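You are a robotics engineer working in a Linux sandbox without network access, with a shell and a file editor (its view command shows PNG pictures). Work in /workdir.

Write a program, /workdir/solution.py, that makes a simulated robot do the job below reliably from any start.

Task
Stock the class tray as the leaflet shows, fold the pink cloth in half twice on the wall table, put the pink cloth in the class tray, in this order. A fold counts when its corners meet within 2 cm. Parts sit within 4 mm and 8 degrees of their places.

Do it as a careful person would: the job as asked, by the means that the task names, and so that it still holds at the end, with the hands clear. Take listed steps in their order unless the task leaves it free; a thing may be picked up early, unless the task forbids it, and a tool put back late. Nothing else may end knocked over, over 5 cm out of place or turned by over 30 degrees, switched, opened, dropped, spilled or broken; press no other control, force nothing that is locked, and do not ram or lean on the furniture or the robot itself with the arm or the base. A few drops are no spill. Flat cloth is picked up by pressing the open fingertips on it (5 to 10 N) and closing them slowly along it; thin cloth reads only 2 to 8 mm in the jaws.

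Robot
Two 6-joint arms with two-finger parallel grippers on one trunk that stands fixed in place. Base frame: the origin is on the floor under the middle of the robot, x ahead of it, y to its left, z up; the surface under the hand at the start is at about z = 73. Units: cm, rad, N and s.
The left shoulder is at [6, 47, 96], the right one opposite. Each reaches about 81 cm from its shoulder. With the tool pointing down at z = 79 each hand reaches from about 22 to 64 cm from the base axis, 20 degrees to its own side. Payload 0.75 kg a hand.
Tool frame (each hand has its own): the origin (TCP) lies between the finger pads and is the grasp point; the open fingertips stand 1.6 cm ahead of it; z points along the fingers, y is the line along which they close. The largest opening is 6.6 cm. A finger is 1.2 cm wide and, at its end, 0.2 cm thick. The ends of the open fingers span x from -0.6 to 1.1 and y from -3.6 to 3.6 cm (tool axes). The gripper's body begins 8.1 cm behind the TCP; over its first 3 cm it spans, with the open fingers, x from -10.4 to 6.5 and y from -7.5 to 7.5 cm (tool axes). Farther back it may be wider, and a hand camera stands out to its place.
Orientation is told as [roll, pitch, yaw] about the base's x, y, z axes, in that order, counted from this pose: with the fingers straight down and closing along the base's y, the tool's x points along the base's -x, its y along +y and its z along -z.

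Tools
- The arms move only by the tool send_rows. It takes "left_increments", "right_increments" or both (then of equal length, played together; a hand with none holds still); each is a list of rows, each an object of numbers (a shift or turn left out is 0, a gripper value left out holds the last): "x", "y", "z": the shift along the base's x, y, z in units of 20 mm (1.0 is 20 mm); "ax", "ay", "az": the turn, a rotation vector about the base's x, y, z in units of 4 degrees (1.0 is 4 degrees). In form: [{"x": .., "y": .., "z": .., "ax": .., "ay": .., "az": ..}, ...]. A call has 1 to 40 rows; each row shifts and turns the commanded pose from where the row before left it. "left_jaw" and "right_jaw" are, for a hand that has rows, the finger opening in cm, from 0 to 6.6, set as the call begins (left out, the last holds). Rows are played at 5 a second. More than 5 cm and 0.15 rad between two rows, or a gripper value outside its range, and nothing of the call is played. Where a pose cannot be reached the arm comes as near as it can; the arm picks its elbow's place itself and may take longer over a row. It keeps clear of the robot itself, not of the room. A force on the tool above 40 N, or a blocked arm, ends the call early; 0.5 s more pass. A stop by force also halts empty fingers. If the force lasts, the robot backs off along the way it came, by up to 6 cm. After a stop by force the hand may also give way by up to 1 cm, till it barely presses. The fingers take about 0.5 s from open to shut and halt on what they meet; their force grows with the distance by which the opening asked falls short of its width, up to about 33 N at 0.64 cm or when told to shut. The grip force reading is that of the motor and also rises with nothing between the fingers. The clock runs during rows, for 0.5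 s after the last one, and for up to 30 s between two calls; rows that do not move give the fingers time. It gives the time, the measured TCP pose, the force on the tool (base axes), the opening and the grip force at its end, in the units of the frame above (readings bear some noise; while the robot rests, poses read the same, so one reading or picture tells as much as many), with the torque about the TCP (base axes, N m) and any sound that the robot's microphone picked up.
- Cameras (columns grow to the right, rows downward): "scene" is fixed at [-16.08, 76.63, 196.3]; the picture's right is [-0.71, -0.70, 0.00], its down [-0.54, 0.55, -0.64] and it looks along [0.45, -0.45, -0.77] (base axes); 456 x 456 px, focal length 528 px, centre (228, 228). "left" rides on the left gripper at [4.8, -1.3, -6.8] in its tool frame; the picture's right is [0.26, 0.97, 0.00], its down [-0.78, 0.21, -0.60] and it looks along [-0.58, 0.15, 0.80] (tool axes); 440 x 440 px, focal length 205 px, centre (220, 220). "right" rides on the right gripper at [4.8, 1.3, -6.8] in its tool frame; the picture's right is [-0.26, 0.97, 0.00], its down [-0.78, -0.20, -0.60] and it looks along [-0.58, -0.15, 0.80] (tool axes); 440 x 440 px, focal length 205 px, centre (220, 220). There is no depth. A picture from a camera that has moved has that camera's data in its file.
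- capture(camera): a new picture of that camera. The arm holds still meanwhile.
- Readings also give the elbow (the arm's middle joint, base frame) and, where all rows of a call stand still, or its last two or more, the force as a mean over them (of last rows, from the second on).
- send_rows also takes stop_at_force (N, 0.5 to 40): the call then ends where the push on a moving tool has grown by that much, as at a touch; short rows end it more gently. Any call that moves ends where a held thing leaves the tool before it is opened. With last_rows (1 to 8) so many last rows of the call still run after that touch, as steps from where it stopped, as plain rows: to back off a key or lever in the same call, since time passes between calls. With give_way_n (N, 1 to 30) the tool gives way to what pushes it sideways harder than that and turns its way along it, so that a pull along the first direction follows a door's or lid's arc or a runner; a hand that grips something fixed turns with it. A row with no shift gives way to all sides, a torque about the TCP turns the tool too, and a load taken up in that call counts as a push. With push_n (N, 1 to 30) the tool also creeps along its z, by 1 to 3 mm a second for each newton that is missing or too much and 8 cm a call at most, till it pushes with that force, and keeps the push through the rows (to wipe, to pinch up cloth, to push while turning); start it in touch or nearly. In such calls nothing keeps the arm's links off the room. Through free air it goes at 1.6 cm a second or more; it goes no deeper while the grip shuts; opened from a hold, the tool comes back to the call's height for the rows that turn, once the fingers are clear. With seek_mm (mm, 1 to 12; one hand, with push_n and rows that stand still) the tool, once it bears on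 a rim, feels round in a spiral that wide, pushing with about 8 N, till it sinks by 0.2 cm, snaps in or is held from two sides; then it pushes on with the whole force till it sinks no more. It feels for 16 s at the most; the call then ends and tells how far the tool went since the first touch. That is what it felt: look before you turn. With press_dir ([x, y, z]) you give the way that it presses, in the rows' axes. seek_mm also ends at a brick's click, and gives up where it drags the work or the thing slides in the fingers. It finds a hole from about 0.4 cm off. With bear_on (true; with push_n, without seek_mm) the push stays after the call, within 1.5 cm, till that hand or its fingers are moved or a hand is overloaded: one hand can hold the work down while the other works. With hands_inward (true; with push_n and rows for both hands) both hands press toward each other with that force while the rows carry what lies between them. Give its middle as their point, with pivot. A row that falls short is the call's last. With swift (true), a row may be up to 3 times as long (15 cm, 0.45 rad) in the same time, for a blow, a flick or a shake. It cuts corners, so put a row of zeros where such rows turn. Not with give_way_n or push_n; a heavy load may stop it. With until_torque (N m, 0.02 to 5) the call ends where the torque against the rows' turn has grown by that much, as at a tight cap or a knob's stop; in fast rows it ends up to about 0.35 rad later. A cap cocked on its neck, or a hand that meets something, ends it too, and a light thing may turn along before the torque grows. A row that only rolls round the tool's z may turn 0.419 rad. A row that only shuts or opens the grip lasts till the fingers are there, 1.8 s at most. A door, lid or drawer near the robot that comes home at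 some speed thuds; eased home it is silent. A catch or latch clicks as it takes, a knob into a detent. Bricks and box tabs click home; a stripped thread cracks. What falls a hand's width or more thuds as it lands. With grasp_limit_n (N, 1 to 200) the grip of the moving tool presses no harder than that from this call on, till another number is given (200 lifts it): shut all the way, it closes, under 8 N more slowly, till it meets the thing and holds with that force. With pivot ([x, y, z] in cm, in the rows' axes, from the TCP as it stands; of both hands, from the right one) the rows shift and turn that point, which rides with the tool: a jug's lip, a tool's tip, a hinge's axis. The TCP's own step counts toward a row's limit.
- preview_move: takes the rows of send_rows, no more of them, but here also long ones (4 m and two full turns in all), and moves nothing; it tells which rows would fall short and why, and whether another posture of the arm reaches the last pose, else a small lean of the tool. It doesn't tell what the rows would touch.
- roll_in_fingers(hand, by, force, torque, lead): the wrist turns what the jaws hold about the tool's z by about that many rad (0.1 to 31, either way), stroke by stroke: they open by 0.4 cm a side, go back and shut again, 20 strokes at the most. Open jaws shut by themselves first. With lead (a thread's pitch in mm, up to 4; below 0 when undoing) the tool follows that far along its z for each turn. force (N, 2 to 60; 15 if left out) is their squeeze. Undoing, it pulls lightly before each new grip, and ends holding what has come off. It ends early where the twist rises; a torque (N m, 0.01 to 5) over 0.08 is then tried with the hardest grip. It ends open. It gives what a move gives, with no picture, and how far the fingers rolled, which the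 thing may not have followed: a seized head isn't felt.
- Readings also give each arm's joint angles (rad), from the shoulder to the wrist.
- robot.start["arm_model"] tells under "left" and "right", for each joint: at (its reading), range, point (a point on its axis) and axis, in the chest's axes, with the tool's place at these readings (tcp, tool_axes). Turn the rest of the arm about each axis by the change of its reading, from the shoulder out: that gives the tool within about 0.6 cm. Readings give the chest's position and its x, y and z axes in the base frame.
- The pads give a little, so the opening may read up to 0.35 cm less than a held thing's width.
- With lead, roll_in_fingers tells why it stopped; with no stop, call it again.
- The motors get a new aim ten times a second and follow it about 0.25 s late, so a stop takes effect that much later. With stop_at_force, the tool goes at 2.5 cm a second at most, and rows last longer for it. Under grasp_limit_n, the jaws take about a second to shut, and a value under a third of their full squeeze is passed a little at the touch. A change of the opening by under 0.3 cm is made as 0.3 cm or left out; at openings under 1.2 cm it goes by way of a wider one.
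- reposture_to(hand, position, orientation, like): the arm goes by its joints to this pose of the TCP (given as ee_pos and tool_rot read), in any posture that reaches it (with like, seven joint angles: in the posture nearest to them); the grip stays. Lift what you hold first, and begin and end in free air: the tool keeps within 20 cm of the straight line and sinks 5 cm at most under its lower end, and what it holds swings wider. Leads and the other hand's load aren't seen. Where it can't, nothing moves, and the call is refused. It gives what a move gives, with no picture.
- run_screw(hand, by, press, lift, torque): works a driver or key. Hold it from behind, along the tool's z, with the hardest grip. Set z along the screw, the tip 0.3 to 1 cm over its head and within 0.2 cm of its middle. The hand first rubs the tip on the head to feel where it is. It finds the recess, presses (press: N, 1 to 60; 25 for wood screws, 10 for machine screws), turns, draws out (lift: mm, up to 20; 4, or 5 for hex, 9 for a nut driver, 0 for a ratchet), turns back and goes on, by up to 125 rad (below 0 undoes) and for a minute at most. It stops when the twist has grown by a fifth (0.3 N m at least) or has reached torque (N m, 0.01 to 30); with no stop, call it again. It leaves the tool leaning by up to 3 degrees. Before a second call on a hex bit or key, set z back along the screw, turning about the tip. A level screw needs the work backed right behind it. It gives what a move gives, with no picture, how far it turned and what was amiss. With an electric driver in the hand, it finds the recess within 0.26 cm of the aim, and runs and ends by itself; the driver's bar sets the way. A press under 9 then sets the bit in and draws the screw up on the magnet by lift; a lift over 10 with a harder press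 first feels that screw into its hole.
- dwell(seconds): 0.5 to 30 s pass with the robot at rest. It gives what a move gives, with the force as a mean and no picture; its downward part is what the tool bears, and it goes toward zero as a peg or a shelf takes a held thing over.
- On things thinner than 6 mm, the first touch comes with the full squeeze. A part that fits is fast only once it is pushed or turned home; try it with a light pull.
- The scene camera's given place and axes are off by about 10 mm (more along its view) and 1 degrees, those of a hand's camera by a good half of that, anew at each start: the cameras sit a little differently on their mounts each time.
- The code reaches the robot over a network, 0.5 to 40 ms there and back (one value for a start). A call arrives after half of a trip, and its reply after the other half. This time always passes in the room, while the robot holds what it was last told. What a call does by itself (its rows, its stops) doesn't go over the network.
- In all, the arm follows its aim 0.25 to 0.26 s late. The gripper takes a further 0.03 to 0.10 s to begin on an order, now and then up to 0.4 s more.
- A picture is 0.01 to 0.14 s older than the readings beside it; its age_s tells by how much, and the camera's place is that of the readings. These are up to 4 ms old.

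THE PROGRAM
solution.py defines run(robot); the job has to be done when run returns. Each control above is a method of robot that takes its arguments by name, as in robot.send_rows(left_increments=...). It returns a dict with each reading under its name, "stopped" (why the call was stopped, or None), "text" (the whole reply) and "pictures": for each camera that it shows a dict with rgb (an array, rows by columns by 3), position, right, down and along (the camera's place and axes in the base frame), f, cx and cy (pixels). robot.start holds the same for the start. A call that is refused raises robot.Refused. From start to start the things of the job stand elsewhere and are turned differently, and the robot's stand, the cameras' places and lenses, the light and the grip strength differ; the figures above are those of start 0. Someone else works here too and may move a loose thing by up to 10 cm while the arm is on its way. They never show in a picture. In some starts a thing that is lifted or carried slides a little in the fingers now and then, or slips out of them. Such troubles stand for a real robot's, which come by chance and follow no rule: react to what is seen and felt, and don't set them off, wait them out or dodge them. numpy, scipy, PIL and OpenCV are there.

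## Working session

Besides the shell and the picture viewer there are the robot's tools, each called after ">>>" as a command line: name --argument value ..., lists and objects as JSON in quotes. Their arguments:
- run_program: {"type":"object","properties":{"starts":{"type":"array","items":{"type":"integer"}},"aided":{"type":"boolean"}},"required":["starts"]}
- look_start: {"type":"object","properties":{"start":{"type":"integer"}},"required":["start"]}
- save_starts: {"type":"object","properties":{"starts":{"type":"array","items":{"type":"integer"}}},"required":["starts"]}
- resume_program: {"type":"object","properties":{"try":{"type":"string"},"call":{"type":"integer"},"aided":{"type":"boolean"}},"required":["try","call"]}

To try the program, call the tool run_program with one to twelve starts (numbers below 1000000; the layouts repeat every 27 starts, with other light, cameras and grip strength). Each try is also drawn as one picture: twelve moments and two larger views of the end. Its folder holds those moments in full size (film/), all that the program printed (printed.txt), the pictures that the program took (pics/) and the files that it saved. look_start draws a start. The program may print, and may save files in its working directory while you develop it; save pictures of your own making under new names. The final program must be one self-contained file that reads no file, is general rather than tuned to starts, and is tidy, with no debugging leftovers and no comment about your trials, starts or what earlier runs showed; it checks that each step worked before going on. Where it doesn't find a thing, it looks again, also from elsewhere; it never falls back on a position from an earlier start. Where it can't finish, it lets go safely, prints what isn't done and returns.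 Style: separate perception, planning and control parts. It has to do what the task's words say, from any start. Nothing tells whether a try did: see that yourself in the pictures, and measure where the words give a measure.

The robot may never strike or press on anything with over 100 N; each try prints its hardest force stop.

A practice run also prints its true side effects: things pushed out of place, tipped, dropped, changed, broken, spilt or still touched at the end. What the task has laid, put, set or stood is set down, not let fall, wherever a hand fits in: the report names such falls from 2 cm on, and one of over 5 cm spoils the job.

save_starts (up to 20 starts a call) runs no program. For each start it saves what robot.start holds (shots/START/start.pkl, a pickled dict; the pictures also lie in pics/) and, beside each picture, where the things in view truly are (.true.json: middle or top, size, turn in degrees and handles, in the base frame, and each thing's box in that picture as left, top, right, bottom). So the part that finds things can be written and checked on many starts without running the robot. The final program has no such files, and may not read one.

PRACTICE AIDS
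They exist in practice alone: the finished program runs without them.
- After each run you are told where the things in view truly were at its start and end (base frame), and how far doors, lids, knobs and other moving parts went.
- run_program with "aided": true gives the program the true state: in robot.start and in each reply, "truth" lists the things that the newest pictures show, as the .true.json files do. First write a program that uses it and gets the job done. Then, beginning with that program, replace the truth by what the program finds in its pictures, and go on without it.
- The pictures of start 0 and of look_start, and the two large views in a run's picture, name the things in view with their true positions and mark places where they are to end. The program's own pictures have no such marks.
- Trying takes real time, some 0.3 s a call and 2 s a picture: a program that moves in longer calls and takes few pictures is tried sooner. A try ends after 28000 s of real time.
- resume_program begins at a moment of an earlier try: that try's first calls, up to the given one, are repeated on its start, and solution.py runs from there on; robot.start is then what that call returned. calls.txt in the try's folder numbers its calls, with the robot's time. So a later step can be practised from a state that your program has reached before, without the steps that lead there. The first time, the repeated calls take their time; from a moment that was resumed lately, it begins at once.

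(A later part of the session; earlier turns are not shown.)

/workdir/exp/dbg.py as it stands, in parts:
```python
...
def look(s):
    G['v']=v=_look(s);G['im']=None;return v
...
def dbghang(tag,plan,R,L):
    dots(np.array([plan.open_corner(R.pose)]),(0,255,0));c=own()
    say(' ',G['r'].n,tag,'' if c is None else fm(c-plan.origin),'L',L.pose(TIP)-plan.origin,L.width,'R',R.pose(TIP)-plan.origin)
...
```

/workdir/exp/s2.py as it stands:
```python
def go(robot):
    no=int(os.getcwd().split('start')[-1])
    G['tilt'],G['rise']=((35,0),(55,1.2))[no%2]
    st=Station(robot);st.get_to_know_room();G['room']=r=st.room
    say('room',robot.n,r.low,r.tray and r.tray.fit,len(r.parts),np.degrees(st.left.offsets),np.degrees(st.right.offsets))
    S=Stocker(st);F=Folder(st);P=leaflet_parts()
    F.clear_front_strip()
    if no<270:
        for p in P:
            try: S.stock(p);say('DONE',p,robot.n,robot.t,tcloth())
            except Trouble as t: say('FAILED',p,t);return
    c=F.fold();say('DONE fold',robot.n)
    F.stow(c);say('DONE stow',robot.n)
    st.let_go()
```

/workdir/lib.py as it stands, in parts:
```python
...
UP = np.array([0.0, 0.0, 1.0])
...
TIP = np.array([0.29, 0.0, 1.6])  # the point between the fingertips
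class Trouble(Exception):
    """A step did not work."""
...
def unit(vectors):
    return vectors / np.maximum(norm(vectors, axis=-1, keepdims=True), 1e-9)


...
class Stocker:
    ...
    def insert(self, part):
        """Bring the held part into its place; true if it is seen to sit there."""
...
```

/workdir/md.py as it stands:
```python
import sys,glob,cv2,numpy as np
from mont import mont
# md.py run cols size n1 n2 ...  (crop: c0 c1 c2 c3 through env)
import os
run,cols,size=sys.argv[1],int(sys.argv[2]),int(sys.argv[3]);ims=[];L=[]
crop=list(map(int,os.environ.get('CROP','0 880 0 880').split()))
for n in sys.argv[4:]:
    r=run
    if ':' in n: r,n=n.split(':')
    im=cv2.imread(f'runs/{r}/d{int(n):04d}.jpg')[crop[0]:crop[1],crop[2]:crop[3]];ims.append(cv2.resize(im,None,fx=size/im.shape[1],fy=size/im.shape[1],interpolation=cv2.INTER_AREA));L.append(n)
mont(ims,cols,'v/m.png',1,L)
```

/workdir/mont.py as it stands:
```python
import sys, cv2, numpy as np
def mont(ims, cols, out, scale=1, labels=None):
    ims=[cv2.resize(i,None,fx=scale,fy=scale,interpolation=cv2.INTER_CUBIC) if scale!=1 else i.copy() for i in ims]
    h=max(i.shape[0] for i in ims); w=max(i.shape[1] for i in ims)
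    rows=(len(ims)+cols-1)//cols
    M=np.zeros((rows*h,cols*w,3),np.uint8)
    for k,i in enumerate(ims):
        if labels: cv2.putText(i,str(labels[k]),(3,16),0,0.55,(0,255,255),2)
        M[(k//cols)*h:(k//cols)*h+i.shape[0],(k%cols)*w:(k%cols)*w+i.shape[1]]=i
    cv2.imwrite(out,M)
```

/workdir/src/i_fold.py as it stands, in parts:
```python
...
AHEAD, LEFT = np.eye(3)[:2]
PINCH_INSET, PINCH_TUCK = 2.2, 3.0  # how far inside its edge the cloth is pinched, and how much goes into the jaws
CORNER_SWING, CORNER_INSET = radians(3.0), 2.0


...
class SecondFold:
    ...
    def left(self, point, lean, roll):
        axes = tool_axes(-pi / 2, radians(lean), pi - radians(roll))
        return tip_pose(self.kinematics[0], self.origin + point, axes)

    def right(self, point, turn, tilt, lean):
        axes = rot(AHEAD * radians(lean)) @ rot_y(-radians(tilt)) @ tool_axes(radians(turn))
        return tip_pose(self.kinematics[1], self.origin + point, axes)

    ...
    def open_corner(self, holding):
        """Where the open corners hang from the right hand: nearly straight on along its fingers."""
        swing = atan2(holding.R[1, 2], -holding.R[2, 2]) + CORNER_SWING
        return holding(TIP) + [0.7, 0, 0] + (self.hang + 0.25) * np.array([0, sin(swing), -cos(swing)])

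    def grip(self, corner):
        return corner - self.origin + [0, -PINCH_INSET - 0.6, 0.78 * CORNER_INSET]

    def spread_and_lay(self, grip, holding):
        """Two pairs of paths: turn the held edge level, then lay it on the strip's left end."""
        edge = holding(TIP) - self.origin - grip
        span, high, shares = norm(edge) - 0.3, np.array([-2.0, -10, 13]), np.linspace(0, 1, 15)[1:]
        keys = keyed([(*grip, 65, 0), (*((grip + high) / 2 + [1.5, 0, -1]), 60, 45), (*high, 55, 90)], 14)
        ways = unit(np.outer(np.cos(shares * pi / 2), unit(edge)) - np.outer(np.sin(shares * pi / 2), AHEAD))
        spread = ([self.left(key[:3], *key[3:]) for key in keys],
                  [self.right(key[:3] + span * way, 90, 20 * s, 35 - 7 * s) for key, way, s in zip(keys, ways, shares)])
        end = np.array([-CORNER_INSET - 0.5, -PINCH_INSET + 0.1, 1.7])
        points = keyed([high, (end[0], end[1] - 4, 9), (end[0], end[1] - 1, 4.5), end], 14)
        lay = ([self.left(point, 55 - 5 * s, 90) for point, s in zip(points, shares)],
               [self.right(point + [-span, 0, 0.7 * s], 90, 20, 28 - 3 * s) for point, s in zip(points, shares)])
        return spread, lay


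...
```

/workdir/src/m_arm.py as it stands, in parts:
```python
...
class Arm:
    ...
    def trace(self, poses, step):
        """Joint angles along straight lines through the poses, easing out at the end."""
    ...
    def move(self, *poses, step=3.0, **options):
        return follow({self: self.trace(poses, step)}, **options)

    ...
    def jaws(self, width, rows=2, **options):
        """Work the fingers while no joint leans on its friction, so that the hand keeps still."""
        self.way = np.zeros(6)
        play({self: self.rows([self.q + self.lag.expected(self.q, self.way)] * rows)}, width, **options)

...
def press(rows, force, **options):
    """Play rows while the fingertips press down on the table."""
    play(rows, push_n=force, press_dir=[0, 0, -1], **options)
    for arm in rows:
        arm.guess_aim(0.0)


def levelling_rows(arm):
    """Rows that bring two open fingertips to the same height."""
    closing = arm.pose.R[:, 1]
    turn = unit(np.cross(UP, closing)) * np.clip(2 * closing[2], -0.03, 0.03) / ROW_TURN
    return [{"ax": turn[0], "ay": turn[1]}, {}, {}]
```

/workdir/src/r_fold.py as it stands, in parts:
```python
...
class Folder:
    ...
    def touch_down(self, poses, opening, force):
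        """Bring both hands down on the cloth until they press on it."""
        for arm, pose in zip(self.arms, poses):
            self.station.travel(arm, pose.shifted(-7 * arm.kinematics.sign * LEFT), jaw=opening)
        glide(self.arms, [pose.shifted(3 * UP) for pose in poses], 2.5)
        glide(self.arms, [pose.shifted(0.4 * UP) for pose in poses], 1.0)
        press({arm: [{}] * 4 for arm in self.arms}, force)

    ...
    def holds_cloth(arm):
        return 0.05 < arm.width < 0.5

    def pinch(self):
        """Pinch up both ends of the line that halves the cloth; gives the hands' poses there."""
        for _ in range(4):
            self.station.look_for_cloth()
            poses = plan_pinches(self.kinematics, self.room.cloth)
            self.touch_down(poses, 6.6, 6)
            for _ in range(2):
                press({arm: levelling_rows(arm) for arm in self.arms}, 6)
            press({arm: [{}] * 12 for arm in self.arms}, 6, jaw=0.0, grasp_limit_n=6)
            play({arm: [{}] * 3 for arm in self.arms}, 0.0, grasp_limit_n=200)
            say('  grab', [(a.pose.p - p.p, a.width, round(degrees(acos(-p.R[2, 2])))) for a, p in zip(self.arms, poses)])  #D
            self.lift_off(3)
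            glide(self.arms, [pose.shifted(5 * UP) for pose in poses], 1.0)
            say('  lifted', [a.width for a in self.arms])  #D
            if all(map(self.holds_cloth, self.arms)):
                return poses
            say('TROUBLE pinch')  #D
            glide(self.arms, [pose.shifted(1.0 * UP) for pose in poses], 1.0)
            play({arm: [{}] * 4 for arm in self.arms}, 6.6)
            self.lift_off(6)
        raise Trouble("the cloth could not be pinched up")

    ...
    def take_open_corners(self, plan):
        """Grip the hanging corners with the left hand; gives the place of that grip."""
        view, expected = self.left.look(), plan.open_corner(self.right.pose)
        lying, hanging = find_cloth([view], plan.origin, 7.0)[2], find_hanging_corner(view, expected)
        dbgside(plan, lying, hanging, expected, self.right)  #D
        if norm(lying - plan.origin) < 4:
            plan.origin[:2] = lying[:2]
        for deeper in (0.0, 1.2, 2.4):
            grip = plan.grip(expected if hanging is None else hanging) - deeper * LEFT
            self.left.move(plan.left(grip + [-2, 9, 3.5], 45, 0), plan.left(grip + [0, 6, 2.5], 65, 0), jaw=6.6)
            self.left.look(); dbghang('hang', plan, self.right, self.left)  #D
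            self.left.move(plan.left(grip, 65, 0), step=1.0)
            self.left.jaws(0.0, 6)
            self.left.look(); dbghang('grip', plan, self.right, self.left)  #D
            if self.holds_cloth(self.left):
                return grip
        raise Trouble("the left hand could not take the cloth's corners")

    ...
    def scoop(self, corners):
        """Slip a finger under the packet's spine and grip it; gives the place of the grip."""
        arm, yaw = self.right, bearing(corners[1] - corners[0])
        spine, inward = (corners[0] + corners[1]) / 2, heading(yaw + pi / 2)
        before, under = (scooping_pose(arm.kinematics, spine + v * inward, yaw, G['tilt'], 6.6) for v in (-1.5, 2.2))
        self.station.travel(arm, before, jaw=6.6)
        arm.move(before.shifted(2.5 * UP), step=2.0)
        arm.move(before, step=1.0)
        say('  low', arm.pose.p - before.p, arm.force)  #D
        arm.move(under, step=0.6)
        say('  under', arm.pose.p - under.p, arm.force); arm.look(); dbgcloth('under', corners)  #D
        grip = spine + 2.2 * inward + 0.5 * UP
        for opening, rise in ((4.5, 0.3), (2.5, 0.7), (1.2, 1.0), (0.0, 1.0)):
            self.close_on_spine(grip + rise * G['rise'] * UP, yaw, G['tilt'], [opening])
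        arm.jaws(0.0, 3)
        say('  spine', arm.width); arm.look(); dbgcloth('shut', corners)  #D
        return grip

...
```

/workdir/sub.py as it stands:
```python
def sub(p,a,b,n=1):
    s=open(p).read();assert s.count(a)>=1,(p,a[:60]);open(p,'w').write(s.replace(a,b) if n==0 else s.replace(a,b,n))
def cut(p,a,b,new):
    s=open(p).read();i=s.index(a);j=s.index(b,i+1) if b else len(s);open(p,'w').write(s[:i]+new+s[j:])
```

View /workdir/v/m.png

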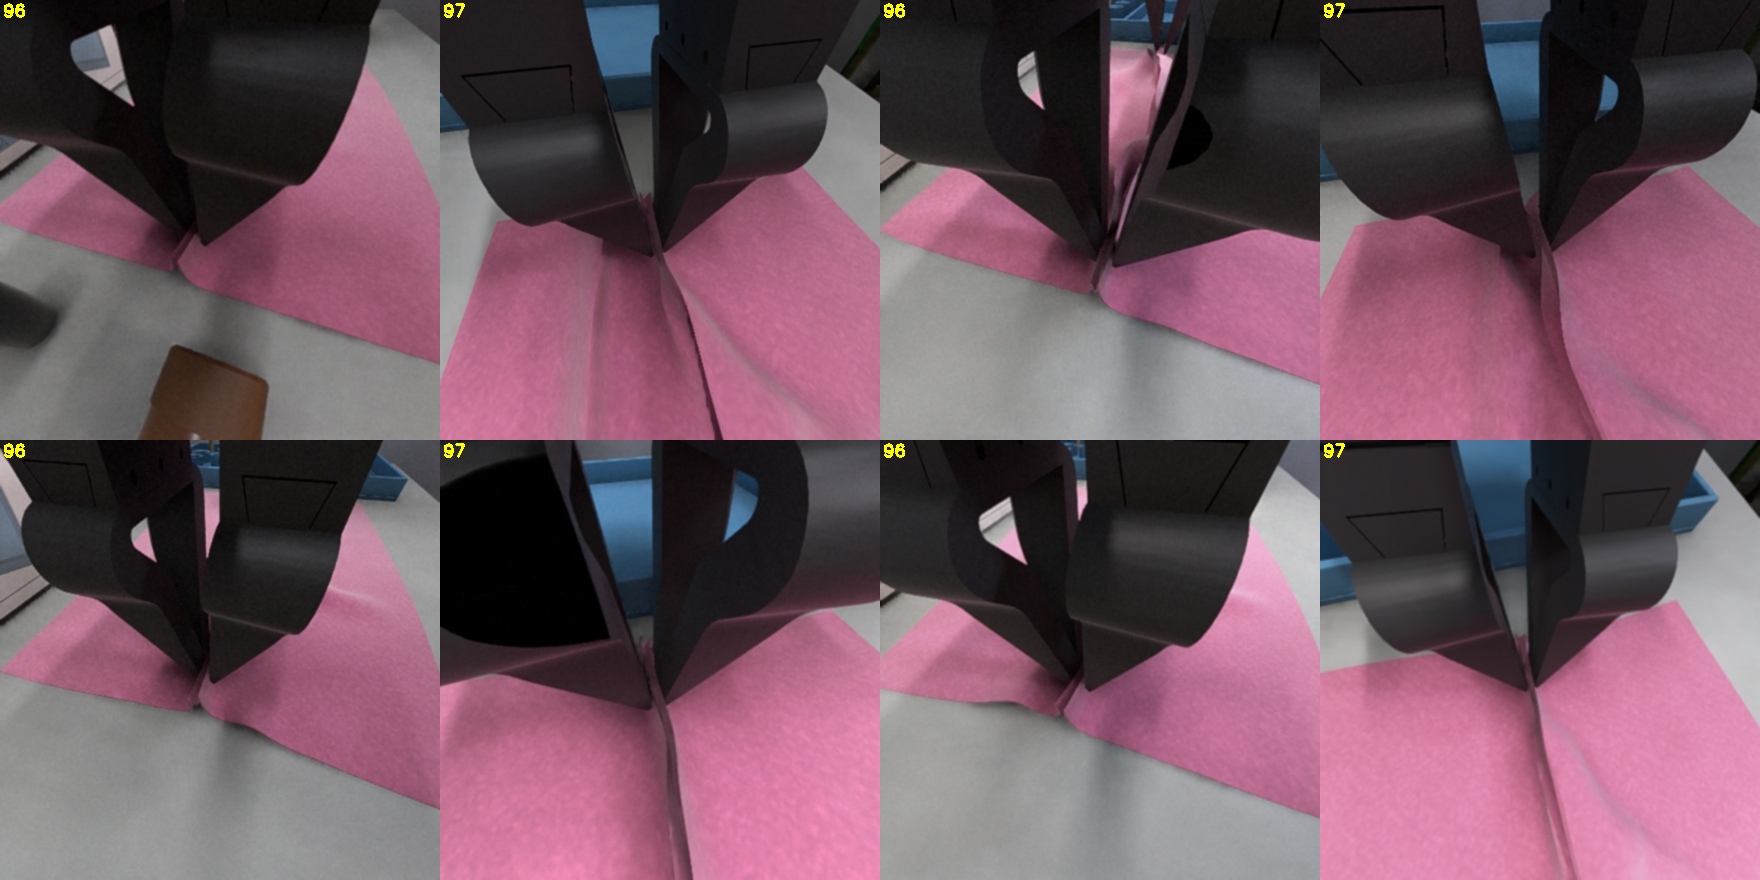

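```bash
cd /workdir && for k in 274 277 281 272; do grep -E " side | hang | grip " runs/058_start$k/out.txt | awk '{printf "%s ",$1}'; echo; done; python md.py 058_start274 4 440 $(for k in 274 277 281; do grep -E " side | hang | grip " runs/058_start$k/out.txt | awk -v k=$k '$2=="side"&&$3=="" {next} {printf "058_start%s:%s ",k,$1}'; echo -n "058_start$k:$(grep -E ' led .*spread' runs/058_start$k/out.txt | head -1 | awk '{print $1}') "; done)
```

```text
114 116 119 
114 116 119 
114 116 119 
114 116 119 
```

View /workdir/v/m.png

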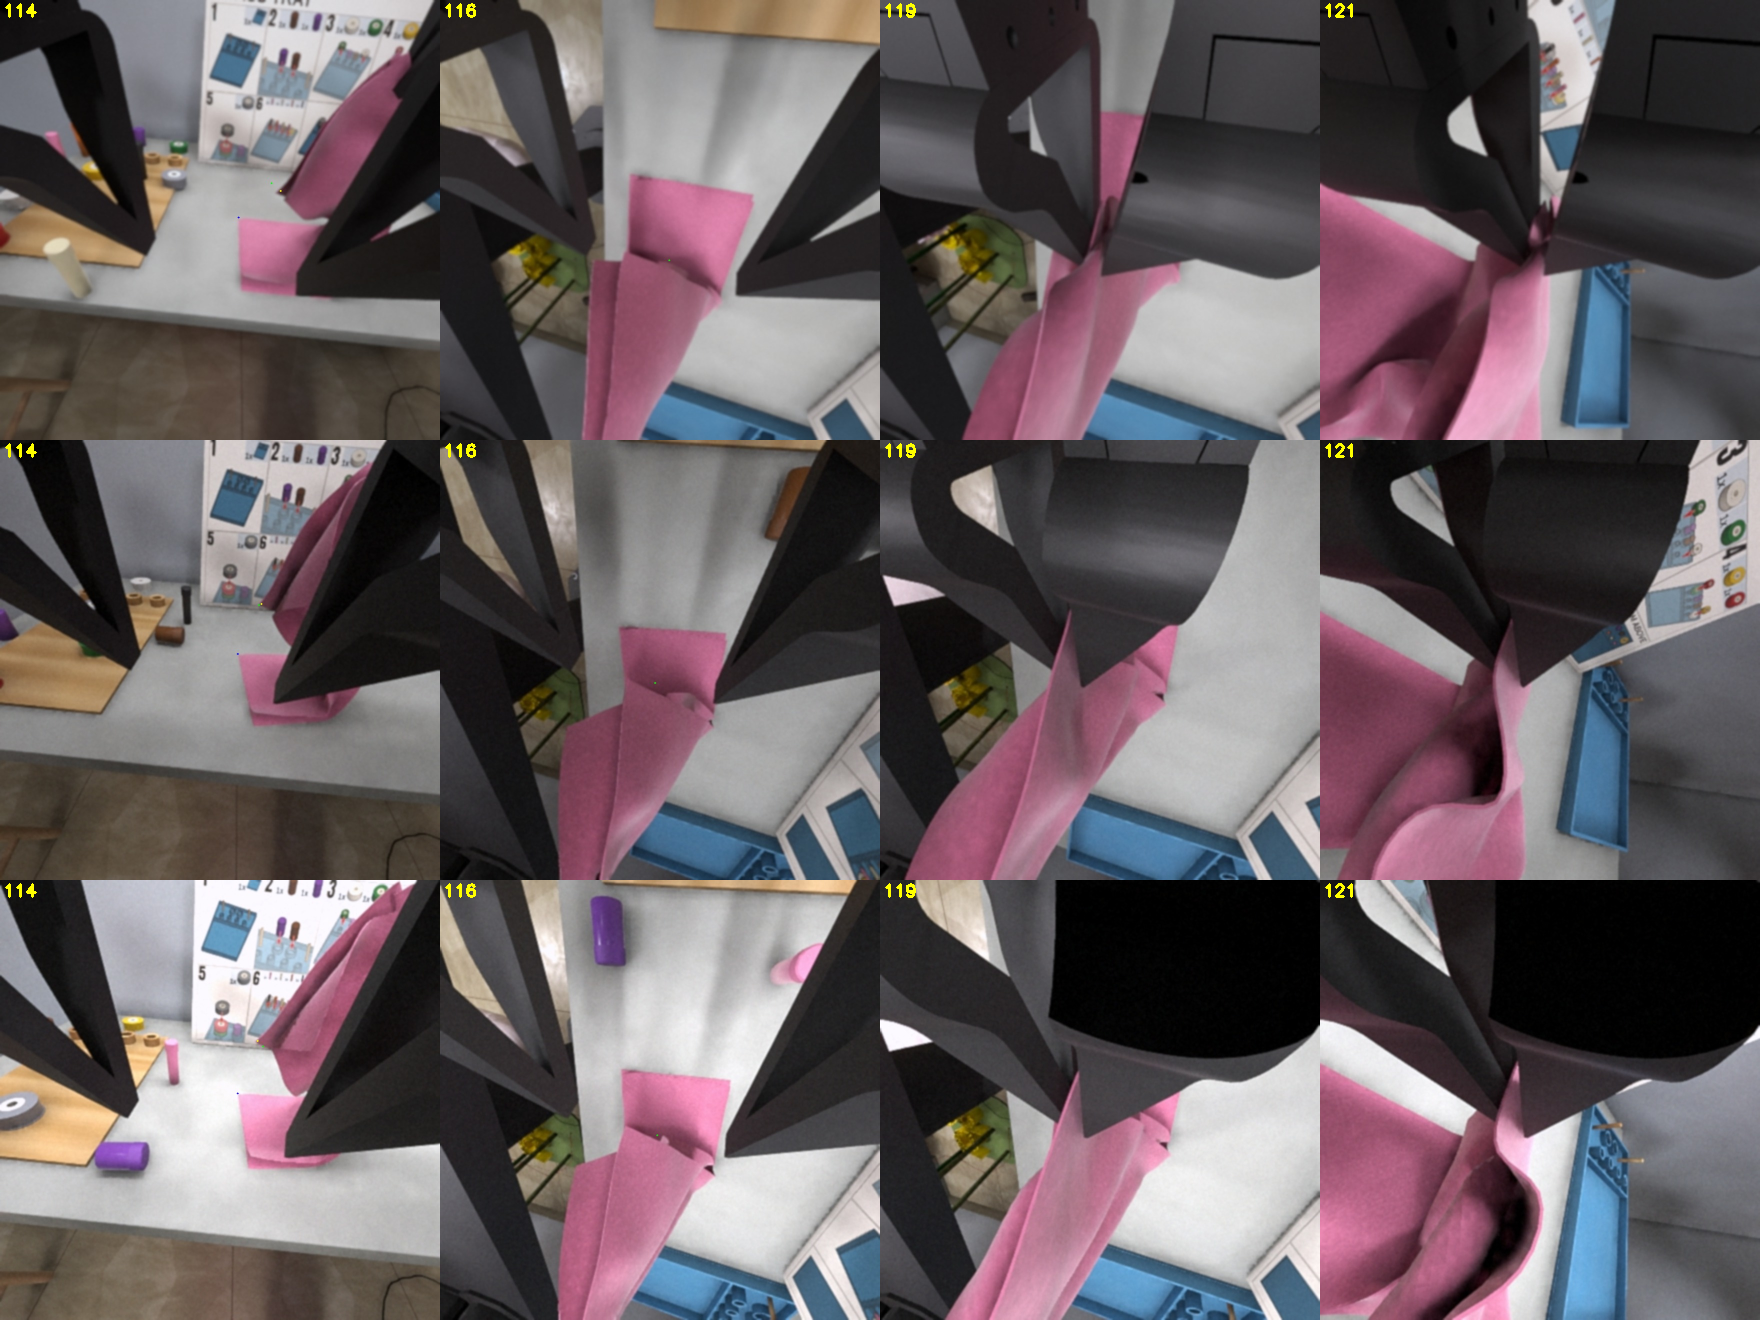

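```bash
cd /workdir && cat sub.py && cat > /tmp/e1.py <<'EOF'
import sys; sys.path.insert(0,'/workdir')
from sub import sub,cut
p='src/r_fold.py'
sub(p,'''            self.touch_down(poses, 6.6, 6)
            for _ in range(2):
                press({arm: levelling_rows(arm) for arm in self.arms}, 6)
            press({arm: [{}] * 12 for arm in self.arms}, 6, jaw=0.0, grasp_limit_n=6)''','''            self.touch_down(poses, 6.6, 10)
            for _ in range(2):
                press({arm: levelling_rows(arm) for arm in self.arms}, 10)
            press({arm: [{}] * 12 for arm in self.arms}, 10, jaw=0.0, grasp_limit_n=7.5)''')
cut(p,'''        for deeper in (0.0, 1.2, 2.4):''','''        raise Trouble("the left hand could not take''','''        start, grip = plan.trace(self.right.pose)
        self.left.move(plan.left(start + [-2, 12, 3.5], 50, 0), plan.left(start + [0, 6, 3.2], 62, 0), jaw=6.6)
        self.left.look(); dbghang('hang', plan, self.right, self.left)  #D
        self.left.move(plan.left(start, 62, 0), step=1.0)
        self.left.look(); dbghang('top', plan, self.right, self.left)  #D
        self.left.jaws(1.2, 4)
        self.left.look(); dbghang('narrow', plan, self.right, self.left)  #D
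        self.left.move(plan.left(grip, 62, 0), step=0.6)
        self.left.look(); dbghang('traced', plan, self.right, self.left)  #D
        self.left.jaws(0.0, 6)
        self.left.look(); dbghang('grip', plan, self.right, self.left)  #D
        if self.holds_cloth(self.left):
            return grip
''')
sub(p,"G['tilt'], 6.6)","SCOOP_TILT, 6.6)")
sub(p,"rise * G['rise'] * UP, yaw, G['tilt'],","rise * UP, yaw, SCOOP_TILT,")
sub(p,"((4.5, 0.3), (2.5, 0.7), (1.2, 1.0), (0.0, 1.0))","((4.5, 0.35), (2.5, 0.85), (1.2, 1.2), (0.0, 1.2))")
p='src/i_fold.py'
sub(p,"CORNER_SWING, CORNER_INSET = radians(3.0), 2.0","CORNER_SWING, CORNER_INSET = radians(3.0), 2.0\nSCOOP_TILT = 55")
sub(p,'''    def grip(self, corner):
        return corner - self.origin + [0, -PINCH_INSET - 0.6, 0.78 * CORNER_INSET]
''','''    def trace(self, holding):
        """Where the left fingertips enclose the hanging edge, and where they stop sliding down along it."""
        tip, corner = holding(TIP) - self.origin, self.open_corner(holding) - self.origin
        along = unit((corner - tip) * [0, 1, 1])
        inward = np.cross(along, AHEAD)
        return tip + 4.5 * along + 1.3 * inward - 0.5 * AHEAD, tip + (self.hang - 2.6) * along + 2.2 * inward
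''')
sub(p,"-PINCH_INSET + 0.1, 1.7])","-PINCH_INSET - 0.5, 1.7])")
sub('src/m_arm.py',"np.clip(2 * closing[2], -0.03, 0.03)","np.clip(2 * closing[2] + 0.007 * np.sign(closing[0]), -0.03, 0.03)")
EOF
python /tmp/e1.py; sed -i "/G\['tilt'\]/d" exp/s2.py; python build.py exp/dbg.py exp/s2.py; python -c "
import numpy as np
a=np.array([0,.6,-.8]);print(np.cross(a,[1,0,0]))"; sed -n 78,105p src/r_fold.py
```

```text
def sub(p,a,b,n=1):
    s=open(p).read();assert s.count(a)>=1,(p,a[:60]);open(p,'w').write(s.replace(a,b) if n==0 else s.replace(a,b,n))
def cut(p,a,b,new):
    s=open(p).read();i=s.index(a);j=s.index(b,i+1) if b else len(s);open(p,'w').write(s[:i]+new+s[j:])
[ 0.  -0.8 -0.6]

    def first_fold(self):
        """Halve the cloth from front to back; the right hand keeps its hold. Gives the far left corner."""
        pinches = self.pinch()
        end, rise = fold_line(self.room)
        for paths in plan_first_fold(self.kinematics, pinches, self.hang, end, rise):
            self.lead(paths)
        self.withdraw(self.left, 2.5, [-3.5, 0, 0.3])
        views, left_end = [], end + [4, self.size[1] / 2, 0]
        for aside in ((-6, 3, 20), (2, 1, 21), (-10, 6, 17)):
            point = left_end + aside
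            self.station.go(self.left, tip_pose(self.left.kinematics, point, tool_axes(bearing(point - self.left.kinematics.shoulder))), jaw=6.6)
            views.append(self.left.look())
            far, near = find_cloth(views)[2:]
            dbgcloth('strip', np.array([far, near]))  #D
            if len(views) > 1 and abs(norm(far - near) - self.size[0] / 2) < 1.5:
                return far
        raise Trouble("the first fold did not come out even")

    def take_open_corners(self, plan):
        """Grip the hanging corners with the left hand; gives the place of that grip."""
        view, expected = self.left.look(), plan.open_corner(self.right.pose)
        lying, hanging = find_cloth([view], plan.origin, 7.0)[2], find_hanging_corner(view, expected)
        dbgside(plan, lying, hanging, expected, self.right)  #D
        if norm(lying - plan.origin) < 4:
            plan.origin[:2] = lying[:2]
        start, grip = plan.trace(self.right.pose)
        self.left.move(plan.left(start + [-2, 12, 3.5], 50, 0), plan.left(start + [0, 6, 3.2], 62, 0), jaw=6.6)
```

>>> run_program --starts '[271,272,274,277,279,281]' --aided true

```text
start 271: the program ran to its end; ended at 204 s after 146 calls; force stops 0; side effects: none; picture: runs/060_start271/film.png
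truly, at the start (base frame, cm): class tray middle [58.3, -30.9, 76.4], turned -88.0 degrees; ribbon spool middle [35.8, 43.5, 74.3], turned 88.0 degrees; ribbon spool middle [53.8, 51.9, 73.9], turned 106.0 degrees; ribbon spool middle [40.4, 51.0, 74.2], turned -170.0 degrees; ribbon spool middle [48.6, 32.9, 74.5], turned -166.0 degrees; ribbon spool middle [40.9, 26.0, 73.9], turned -171.0 degrees; stamen tube middle [75.9, 39.3, 76.4], turned 57.0 degrees; stamen tube middle [56.9, 26.4, 73.9], turned 169.0 degrees; stamen tube middle [60.5, 52.0, 76.4], turned 2.0 degrees; stamen tube middle [47.2, 26.2, 76.4], turned -57.0 degrees; tint pot middle [74.5, 48.4, 75.1], turned 117.0 degrees; tint pot middle [53.3, 39.5, 75.7], turned 138.0 degrees; pink cloth middle [51.6, 3.6, 73.1], its own corners [[36.9, 19.6, 73.1], [38.5, -13.7, 73.1], [66.3, -11.8, 73.4], [64.8, 20.3, 73.1]], 100% lying open; wall table top [56.1, 5.0, 73.0], turned -90.0 degrees; class tray top [52.5, -31.0, 73.5], turned -88.0 degrees; parts board middle [52.2, 39.5, 74.1], turned -90.0 degrees
truly, at the end (base frame, cm): class tray middle [58.3, -30.9, 76.4], turned -88.0 degrees; ribbon spool middle [35.8, 43.5, 74.3], turned 88.0 degrees; ribbon spool middle [53.8, 51.9, 73.9], turned 106.0 degrees; ribbon spool middle [40.4, 51.0, 74.2], turned -170.0 degrees; ribbon spool middle [48.7, 33.0, 74.5], turned -166.0 degrees; ribbon spool middle [40.9, 26.0, 73.9], turned -171.0 degrees; stamen tube middle [75.9, 39.3, 76.4], turned 57.0 degrees; stamen tube middle [56.9, 26.4, 73.9], turned 169.0 degrees; stamen tube middle [60.5, 52.0, 76.4], turned 2.0 degrees; stamen tube middle [43.0, 28.7, 74.2], turned 27.0 degrees; tint pot middle [74.5, 48.4, 75.1], turned 117.0 degrees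; tint pot middle [53.3, 39.5, 75.7], turned 138.0 degrees; pink cloth middle [51.1, -30.0, 74.1], its own corners [[56.2, -22.2, 73.6], [57.0, -21.9, 74.1], [53.4, -20.0, 75.8], [56.5, -22.9, 73.7]], 26% lying open; wall table top [56.1, 5.0, 73.0], turned -90.0 degrees; class tray top [52.5, -31.0, 73.5], turned -88.0 degrees; parts board middle [52.2, 39.5, 74.1], turned -90.0 degrees

start 272: the program ran to its end; ended at 243 s after 167 calls; force stops 0; side effects: none; picture: runs/060_start272/film.png
truly, at the start (base frame, cm): class tray middle [57.0, -24.6, 76.4], turned -87.0 degrees; ribbon spool middle [52.1, 56.9, 73.9], turned 166.0 degrees; ribbon spool middle [74.0, 44.2, 73.9], turned -91.0 degrees; ribbon spool middle [38.1, 32.3, 73.9], turned -172.0 degrees; ribbon spool middle [50.8, 49.8, 74.5], turned 129.0 degrees; ribbon spool middle [72.7, 52.5, 73.9], turned -101.0 degrees; stamen tube middle [74.0, 36.9, 76.4], turned 88.0 degrees; stamen tube middle [34.1, 54.3, 76.4], turned -94.0 degrees; stamen tube middle [52.4, 30.9, 76.4], turned -92.0 degrees; stamen tube middle [66.8, 39.8, 77.0], turned 174.0 degrees; tint pot middle [63.2, 31.4, 75.1], turned 22.0 degrees; tint pot middle [40.2, 46.0, 75.7], turned -87.0 degrees; pink cloth middle [48.8, 8.4, 73.1], its own corners [[35.8, 25.7, 73.1], [33.9, -7.5, 73.1], [61.6, -8.4, 73.1], [63.6, 23.6, 73.1]], 100% lying open; wall table top [56.0, 10.0, 73.0], turned -90.0 degrees; class tray top [51.2, -24.9, 73.5], turned -87.0 degrees; parts board middle [52.2, 44.5, 74.1], turned -90.0 degrees
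truly, at the end (base frame, cm): class tray middle [57.0, -24.6, 76.4], turned -87.0 degrees; ribbon spool middle [52.1, 56.9, 73.9], turned 166.0 degrees; ribbon spool middle [74.0, 44.2, 73.9], turned -91.0 degrees; ribbon spool middle [38.1, 32.3, 73.9], turned -172.0 degrees; ribbon spool middle [50.8, 49.8, 74.5], turned 129.0 degrees; ribbon spool middle [72.7, 52.5, 73.9], turned -101.0 degrees; stamen tube middle [74.0, 36.9, 76.4], turned 88.0 degrees; stamen tube middle [34.1, 54.3, 76.4], turned -94.0 degrees; stamen tube middle [52.4, 30.9, 76.4], turned -92.0 degrees; stamen tube middle [66.8, 39.8, 77.0], turned 174.0 degrees; tint pot middle [63.2, 31.4, 75.1], turned 22.0 degrees; tint pot middle [40.2, 46.0, 75.7], turned -87.0 degrees; pink cloth middle [50.0, -25.1, 74.1], its own corners [[55.4, -17.9, 73.6], [56.1, -16.2, 73.7], [53.7, -13.8, 73.6], [55.6, -19.0, 73.6]], 26% lying open; class tray top [51.2, -24.9, 73.5], turned -87.0 degrees; parts board middle [52.2, 44.5, 74.1], turned -90.0 degrees; leaflet middle [73.5, 11.5, 87.7], turned -90.0 degrees

start 274: the program ran to its end; ended at 246 s after 167 calls; force stops 0; side effects: none; picture: runs/060_start274/film.png
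truly, at the start (base frame, cm): class tray middle [55.1, -29.8, 76.4], turned -89.0 degrees; ribbon spool middle [72.6, 33.5, 73.9], turned -86.0 degrees; ribbon spool middle [46.5, 51.0, 74.2], turned -174.0 degrees; ribbon spool middle [37.5, 48.3, 74.5], turned 25.0 degrees; ribbon spool middle [55.9, 44.5, 74.5], turned 56.0 degrees; ribbon spool middle [55.8, 30.5, 74.5], turned 139.0 degrees; stamen tube middle [56.1, 36.4, 77.0], turned -92.0 degrees; stamen tube middle [64.4, 52.1, 76.4], turned 81.0 degrees; stamen tube middle [33.4, 34.4, 76.4], turned 56.0 degrees; stamen tube middle [57.8, 52.2, 76.4], turned 152.0 degrees; tint pot middle [73.7, 43.4, 75.1], turned -152.0 degrees; tint pot middle [72.5, 52.7, 75.1], turned -40.0 degrees; pink cloth middle [48.2, 8.0, 73.1], its own corners [[34.5, 24.7, 73.1], [34.0, -8.5, 73.1], [61.7, -8.3, 73.1], [62.3, 23.8, 73.1]], 98% lying open; class tray top [49.3, -29.9, 73.5], turned -89.0 degrees; parts board middle [52.2, 39.5, 74.1], turned -90.0 degrees; leaflet middle [72.5, 6.7, 87.7], turned -91.0 degrees
truly, at the end (base frame, cm): class tray middle [55.1, -29.8, 76.4], turned -89.0 degrees; ribbon spool middle [72.6, 33.5, 73.9], turned -86.0 degrees; ribbon spool middle [46.5, 51.0, 74.2], turned -174.0 degrees; ribbon spool middle [37.5, 48.3, 74.5], turned 25.0 degrees; ribbon spool middle [55.9, 44.5, 74.5], turned 56.0 degrees; stamen tube middle [64.4, 52.1, 76.4], turned 81.0 degrees; stamen tube middle [33.4, 34.4, 76.4], turned 56.0 degrees; stamen tube middle [57.8, 52.2, 76.4], turned 152.0 degrees; tint pot middle [73.7, 43.4, 75.1], turned -152.0 degrees; tint pot middle [72.5, 52.7, 75.1], turned -40.0 degrees; pink cloth middle [47.4, -29.9, 74.2], its own corners [[52.0, -23.7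, 73.6], [54.6, -20.3, 73.8], [52.6, -18.9, 73.5], [52.4, -24.8, 73.6]], 27% lying open; wall table top [56.1, 5.0, 73.0], turned -90.0 degrees; class tray top [49.3, -29.9, 73.5], turned -89.0 degrees; parts board middle [52.2, 39.5, 74.1], turned -90.0 degrees; leaflet middle [72.5, 6.7, 87.7], turned -91.0 degrees

start 277: the program ran to its end; ended at 245 s after 167 calls; force stops 0; side effects: none; picture: runs/060_start277/film.png
truly, at the start (base frame, cm): class tray middle [54.5, -26.6, 76.4], turned -91.0 degrees; ribbon spool middle [42.5, 40.8, 74.5], turned -165.0 degrees; ribbon spool middle [68.8, 44.6, 73.9], turned -164.0 degrees; ribbon spool middle [32.8, 49.5, 74.5], turned 48.0 degrees; ribbon spool middle [31.1, 57.0, 73.9], turned -33.0 degrees; ribbon spool middle [52.8, 47.0, 74.5], turned -5.0 degrees; stamen tube middle [53.0, 30.0, 76.4], turned -48.0 degrees; stamen tube middle [38.2, 56.5, 76.4], turned -63.0 degrees; stamen tube middle [51.9, 41.3, 77.0], turned -133.0 degrees; stamen tube middle [69.1, 54.2, 76.4], turned -60.0 degrees; tint pot middle [43.8, 56.1, 75.1], turned -10.0 degrees; tint pot middle [46.5, 31.4, 74.3], turned 5.0 degrees; pink cloth middle [42.4, 10.4, 73.1], its own corners [[28.1, 26.6, 73.1], [28.8, -6.6, 73.1], [56.5, -5.4, 73.1], [56.0, 26.7, 73.1]], 98% lying open; wall table top [51.0, 10.0, 73.0], turned -90.0 degrees; class tray top [48.8, -26.5, 73.5], turned -91.0 degrees; parts board middle [47.2, 44.5, 74.1], turned -90.0 degrees
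truly, at the end (base frame, cm): class tray middle [54.5, -26.6, 76.4], turned -91.0 degrees; ribbon spool middle [42.5, 40.8, 74.5], turned -165.0 degrees; ribbon spool middle [68.8, 44.6, 73.9], turned -164.0 degrees; ribbon spool middle [32.8, 49.5, 74.5], turned 48.0 degrees; ribbon spool middle [31.1, 57.0, 73.9], turned -33.0 degrees; ribbon spool middle [52.8, 47.0, 74.5], turned -5.0 degrees; stamen tube middle [53.0, 30.0, 76.4], turned -48.0 degrees; stamen tube middle [38.2, 56.5, 76.4], turned -63.0 degrees; stamen tube middle [51.9, 41.3, 77.0], turned -133.0 degrees; stamen tube middle [69.1, 54.2, 76.4], turned -60.0 degrees; tint pot middle [43.8, 56.1, 75.1], turned -10.0 degrees; tint pot middle [46.5, 31.4, 74.3], turned 5.0 degrees; pink cloth middle [47.0, -26.9, 74.2], its own corners [[52.3, -20.8, 73.6], [53.8, -17.8, 73.7], [51.3, -15.6, 73.5], [52.6, -21.8, 73.6]], 27% lying open; wall table top [51.0, 10.0, 73.0], turned -90.0 degrees; class tray top [48.8, -26.5, 73.5], turned -91.0 degrees; parts board middle [47.2, 44.5, 74.1], turned -90.0 degrees

start 279: the program ran to its end; ended at 243 s after 167 calls; force stops 0; side effects: none; picture: runs/060_start279/film.png
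truly, at the start (base frame, cm): class tray middle [55.5, -29.2, 76.4], turned -89.0 degrees; ribbon spool middle [43.2, 26.3, 73.9], turned 86.0 degrees; ribbon spool middle [48.1, 45.2, 74.5], turned -62.0 degrees; ribbon spool middle [38.8, 32.4, 74.5], turned 3.0 degrees; ribbon spool middle [58.2, 37.9, 74.5], turned -66.0 degrees; ribbon spool middle [57.0, 47.8, 74.5], turned -164.0 degrees; stamen tube middle [77.0, 37.8, 76.4], turned -12.0 degrees; stamen tube middle [65.8, 31.2, 77.0], turned 8.0 degrees; stamen tube middle [37.0, 51.1, 76.4], turned 142.0 degrees; stamen tube middle [72.3, 34.2, 76.4], turned 17.0 degrees; tint pot middle [61.3, 30.8, 75.7], turned -177.0 degrees; tint pot middle [70.4, 52.3, 75.1], turned -5.0 degrees; pink cloth middle [46.6, 1.2, 73.1], its own corners [[32.8, 17.8, 73.1], [32.5, -15.4, 73.1], [60.2, -15.0, 73.1], [60.6, 17.1, 73.1]], 99% lying open; class tray top [49.8, -29.3, 73.5], turned -89.0 degrees
truly, at the end (base frame, cm): class tray middle [55.5, -29.2, 76.4], turned -89.0 degrees; ribbon spool middle [43.5, 26.4, 73.9], turned 86.0 degrees; ribbon spool middle [48.1, 45.2, 74.5], turned -62.0 degrees; ribbon spool middle [38.8, 32.4, 74.5], turned 3.0 degrees; ribbon spool middle [58.2, 37.9, 74.5], turned -66.0 degrees; ribbon spool middle [57.0, 47.8, 74.5], turned -164.0 degrees; stamen tube middle [77.0, 37.8, 76.4], turned -12.0 degrees; stamen tube middle [65.8, 31.2, 77.0], turned 8.0 degrees; stamen tube middle [37.0, 51.1, 76.4], turned 142.0 degrees; stamen tube middle [72.3, 34.2, 76.4], turned 17.0 degrees; tint pot middle [61.3, 30.8, 75.7], turned -177.0 degrees; tint pot middle [70.4, 52.3, 75.1], turned -5.0 degrees; pink cloth middle [49.4, -29.8, 73.8], its own corners [[55.2, -23.0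, 73.6], [55.7, -20.5, 73.7], [55.3, -20.1, 73.6], [55.3, -23.1, 73.6]], 26% lying open; wall table top [56.1, 5.0, 73.0], turned -90.0 degrees; class tray top [49.8, -29.3, 73.5], turned -89.0 degrees; parts board middle [52.2, 39.5, 74.1], turned -90.0 degrees

start 281: the program ran to its end; ended at 242 s after 167 calls; force stops 0; side effects: none; picture: runs/060_start281/film.png
truly, at the start (base frame, cm): class tray middle [49.5, -26.5, 76.4], turned -91.0 degrees; ribbon spool middle [32.8, 58.9, 73.9], turned -67.0 degrees; ribbon spool middle [41.3, 57.9, 73.9], turned 71.0 degrees; ribbon spool middle [29.8, 48.5, 74.2], turned 97.0 degrees; ribbon spool middle [67.4, 44.4, 73.9], turned 115.0 degrees; ribbon spool middle [36.9, 45.5, 74.5], turned -173.0 degrees; stamen tube middle [56.1, 43.2, 77.0], turned -44.0 degrees; stamen tube middle [46.2, 46.2, 77.0], turned 144.0 degrees; stamen tube middle [61.6, 50.9, 77.0], turned -179.0 degrees; stamen tube middle [47.2, 30.2, 76.4], turned 177.0 degrees; tint pot middle [32.6, 31.5, 74.3], turned -171.0 degrees; tint pot middle [56.9, 56.0, 75.1], turned -115.0 degrees; pink cloth middle [44.3, 8.7, 73.1], its own corners [[29.0, 24.0, 73.1], [31.8, -9.1, 73.1], [59.3, -6.2, 73.1], [56.8, 25.8, 73.1]], 99% lying open; wall table top [51.0, 10.0, 73.0], turned -90.0 degrees; class tray top [43.7, -26.4, 73.5], turned -91.0 degrees; parts board middle [47.2, 44.5, 74.1], turned -90.0 degrees
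truly, at the end (base frame, cm): class tray middle [49.5, -26.5, 76.4], turned -91.0 degrees; ribbon spool middle [32.8, 58.9, 73.9], turned -67.0 degrees; ribbon spool middle [41.3, 57.9, 73.9], turned 71.0 degrees; ribbon spool middle [29.8, 48.5, 74.2], turned 97.0 degrees; ribbon spool middle [67.4, 44.4, 73.9], turned 115.0 degrees; ribbon spool middle [36.9, 45.5, 74.5], turned -173.0 degrees; stamen tube middle [56.1, 43.2, 77.0], turned -44.0 degrees; stamen tube middle [46.2, 46.2, 77.0], turned 144.0 degrees; stamen tube middle [61.6, 50.9, 77.0], turned -179.0 degrees; stamen tube middle [49.9, 32.0, 73.9], turned 110.0 degrees; tint pot middle [32.6, 31.5, 74.3], turned -171.0 degrees; tint pot middle [56.9, 56.0, 75.1], turned -115.0 degrees; pink cloth middle [43.0, -25.8, 74.0], its own corners [[48.6, -18.4, 73.6], [50.1, -17.8, 73.9], [48.9, -16.4, 73.6], [48.7, -18.8, 73.6]], 26% lying open; wall table top [51.0, 10.0, 73.0], turned -90.0 degrees; class tray top [43.7, -26.4, 73.5], turned -91.0 degrees; parts board middle [47.2, 44.5, 74.1], turned -90.0 degrees
```

```bash
cd /workdir && sed -i "s/        if t=='grip': out.append(f'grip {f(c\[1\])}{f(c\[2\])}\\\\n   ')/        if t in('top','narrow','traced'): out.append(f'{t} {f(c[1])}{f(c[2])}')\n&/" t32.py && python t32.py 060
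```

```text
271 w0.26,0.29 strip L(0.3 -0.8) R(-0.4 -0.2 0.1) 
    side (-8.2 -2.6 10.3)(-12.3 -5.1 12.8) hang(-6.2 -3.5 9.5) pred(-6.2 -2.2 10.1) lyErr(0.3 0.2) top (-8.1 -2.2 10.3)(-10.9 -7.9 12.0) narrow (-5.8 -0.5 11.1)(-7.9 -7.4 11.7) traced (-5.9 -0.4 11.1)(-7.1 -6.2 11.0) grip (-6.4 -0.3 11.1)(-6.8 -6.1 11.0)
    done (0.3 1.4)(-2.9 4.2)(0.4 -0.8) S6.0 sw0.20 shut (0.4 1.2)(-2.9 4.1)(0.4 -0.7) S5.8  packet (0.8 0.3)(-2.8 2.2)(0.3 -0.7) S4.7
272 w0.25,0.38 !LOST AIM right [ 0.13 -5.    3.89 -0.6 strip L(0.0 -1.2) R(-1.4 -0.1 0.5) 
    side (-5.9 -1.4 10.6)(-6.8 -0.9 13.9) hang(-6.2 -0.5 13.9) pred(-6.2 -2.1 9.8) lyErr(0.3 0.7) top (-5.4 -0.7 10.8)(-6.3 -0.2 14.1) narrow (-5.8 -0.7 10.8)(-6.4 -0.2 14.1) traced (-5.9 -0.7 10.8)(-6.3 -0.2 14.1) grip (-6.4 -0.6 10.9)(-7.3 -0.2 14.1)
    done (0.4 1.8)(-1.8 4.0)(0.2 -1.2) S5.6 sw0.84 shut (0.4 1.7)(-1.7 4.1)(0.1 -1.2) S5.6  packet (0.7 1.7)(-1.7 4.1)(0.2 -1.1) S5.5
274 w0.23,0.29 strip L(0.3 -1.2) R(-1.6 -0.3 0.0) 
    side (-9.8 -3.6 10.3)(-11.6 -4.1 13.5) hang(-6.2 -5.5 8.9) pred(-6.2 -2.3 10.1) lyErr(0.0 0.1) top (-9.7 -3.6 10.2)(-11.0 -6.9 12.7) narrow (-7.1 -0.0 11.5)(-8.2 -6.7 12.7) traced (-5.4 0.2 11.4)(-6.8 -4.9 11.4) grip (-5.9 0.2 11.4)(-6.4 -5.0 11.5)
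    done (0.0 2.6)(-2.6 4.2)(0.4 -1.2) S6.2 sw0.23 shut (0.1 2.5)(-2.5 4.3)(0.4 -1.2) S6.2  packet (2.6 3.4)(0.6 4.8)(0.4 -1.1) S5.9
277 w0.23,0.23 strip L(0.2 -1.3) R(-1.6 -0.2 0.0) 
    side (-8.3 -1.0 10.9)(-12.0 -6.9 12.2) hang(-6.3 -1.5 10.4) pred(-6.3 -1.9 10.4) lyErr(0.9 -0.3) top (-8.2 -0.7 11.1)(-11.8 -6.8 12.4) narrow (-6.7 0.1 11.5)(-8.5 -6.8 12.0) traced (-6.7 -0.0 11.3)(-8.0 -5.7 11.5) grip (-7.2 -0.0 11.4)(-7.5 -5.7 11.5)
    done (-0.1 2.0)(-3.4 4.7)(0.2 -1.3) S7.0 sw0.23 shut (0.0 1.9)(-3.3 4.8)(0.3 -1.2) S7.0  packet (1.5 3.0)(-1.0 5.2)(0.3 -1.0) S6.3
279 w0.22,0.22 strip L(0.2 -0.4) R(0.1 0.3 0.0) 
    side (-6.6 -1.3 10.4)(-7.6 -2.2 10.3) hang(-6.3 -2.0 10.5) pred(-6.3 -2.2 9.9) lyErr(0.2 -0.3) top (-5.7 -0.3 10.5)(-6.7 -1.3 10.5) narrow (-7.2 0.4 11.1)(-7.6 0.0 11.3) traced (-6.6 0.5 11.2)(-6.9 0.2 11.3) grip (-5.6 0.6 11.3)(-6.4 0.3 11.4)
    done (0.4 2.4)(-0.1 2.6)(0.3 -0.4) S3.0 sw0.26 shut (0.3 2.4)(-0.2 2.6)(0.3 -0.3) S2.9  packet (0.5 2.5)(0.1 2.9)(0.1 -0.1) S3.0
281 w0.28,0.22 strip L(0.0 -0.4) R(0.2 0.3 0.0) 
    side (-7.9 -1.4 11.1)(-8.6 -1.0 12.1) hang(-6.3 -1.3 11.2) pred(-6.3 -1.6 10.8) lyErr(0.1 0.4) top (-8.3 -1.4 11.1)(-9.0 -1.1 12.1) narrow (-8.2 -1.4 11.1)(-8.8 -1.0 12.1) traced (-7.4 -1.3 11.1)(-7.8 -0.8 12.0) grip (-6.6 -1.3 11.1)(-7.3 -0.8 11.9)
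    done (1.3 1.0)(0.4 2.0)(0.1 -0.4) S2.4 sw0.24 shut (1.3 0.6)(0.4 1.9)(0.0 -0.4) S2.3  packet (1.5 0.6)(0.3 2.0)(0.1 -0.4) S2.4
```

```bash
cd /workdir && grep -E " (strip|side|hang|top|narrow|traced|grip) " runs/060_start274/out.txt | awk '{printf "%s:%s ",$1,$2}'; echo; ls runs/060_start274/pics | tail -32 | tr '\n' ' '; python md.py 060_start274 4 440 107 109 114 116 118 120 122 124 060_start277:107 060_start277:109 060_start277:116 060_start277:118
```

```text
107:strip 109:strip 114:side 116:hang 118:top 120:narrow 122:traced 124:grip 
141_left.json 141_left.png 143_left.json 143_left.png 145_left.json 145_left.png 147_left.json 147_left.png 149_left.json 149_left.png 152_left.json 152_left.png 154_left.json 154_left.png 161_left.json 161_left.png 165_left.json 165_left.png 168_right.json 168_right.png 171_right.json 171_right.png 176_right.json 176_right.png 183_right.json 183_right.png 187_right.json 187_right.png 193_right.json 193_right.png 195_right.json 195_right.png 
```

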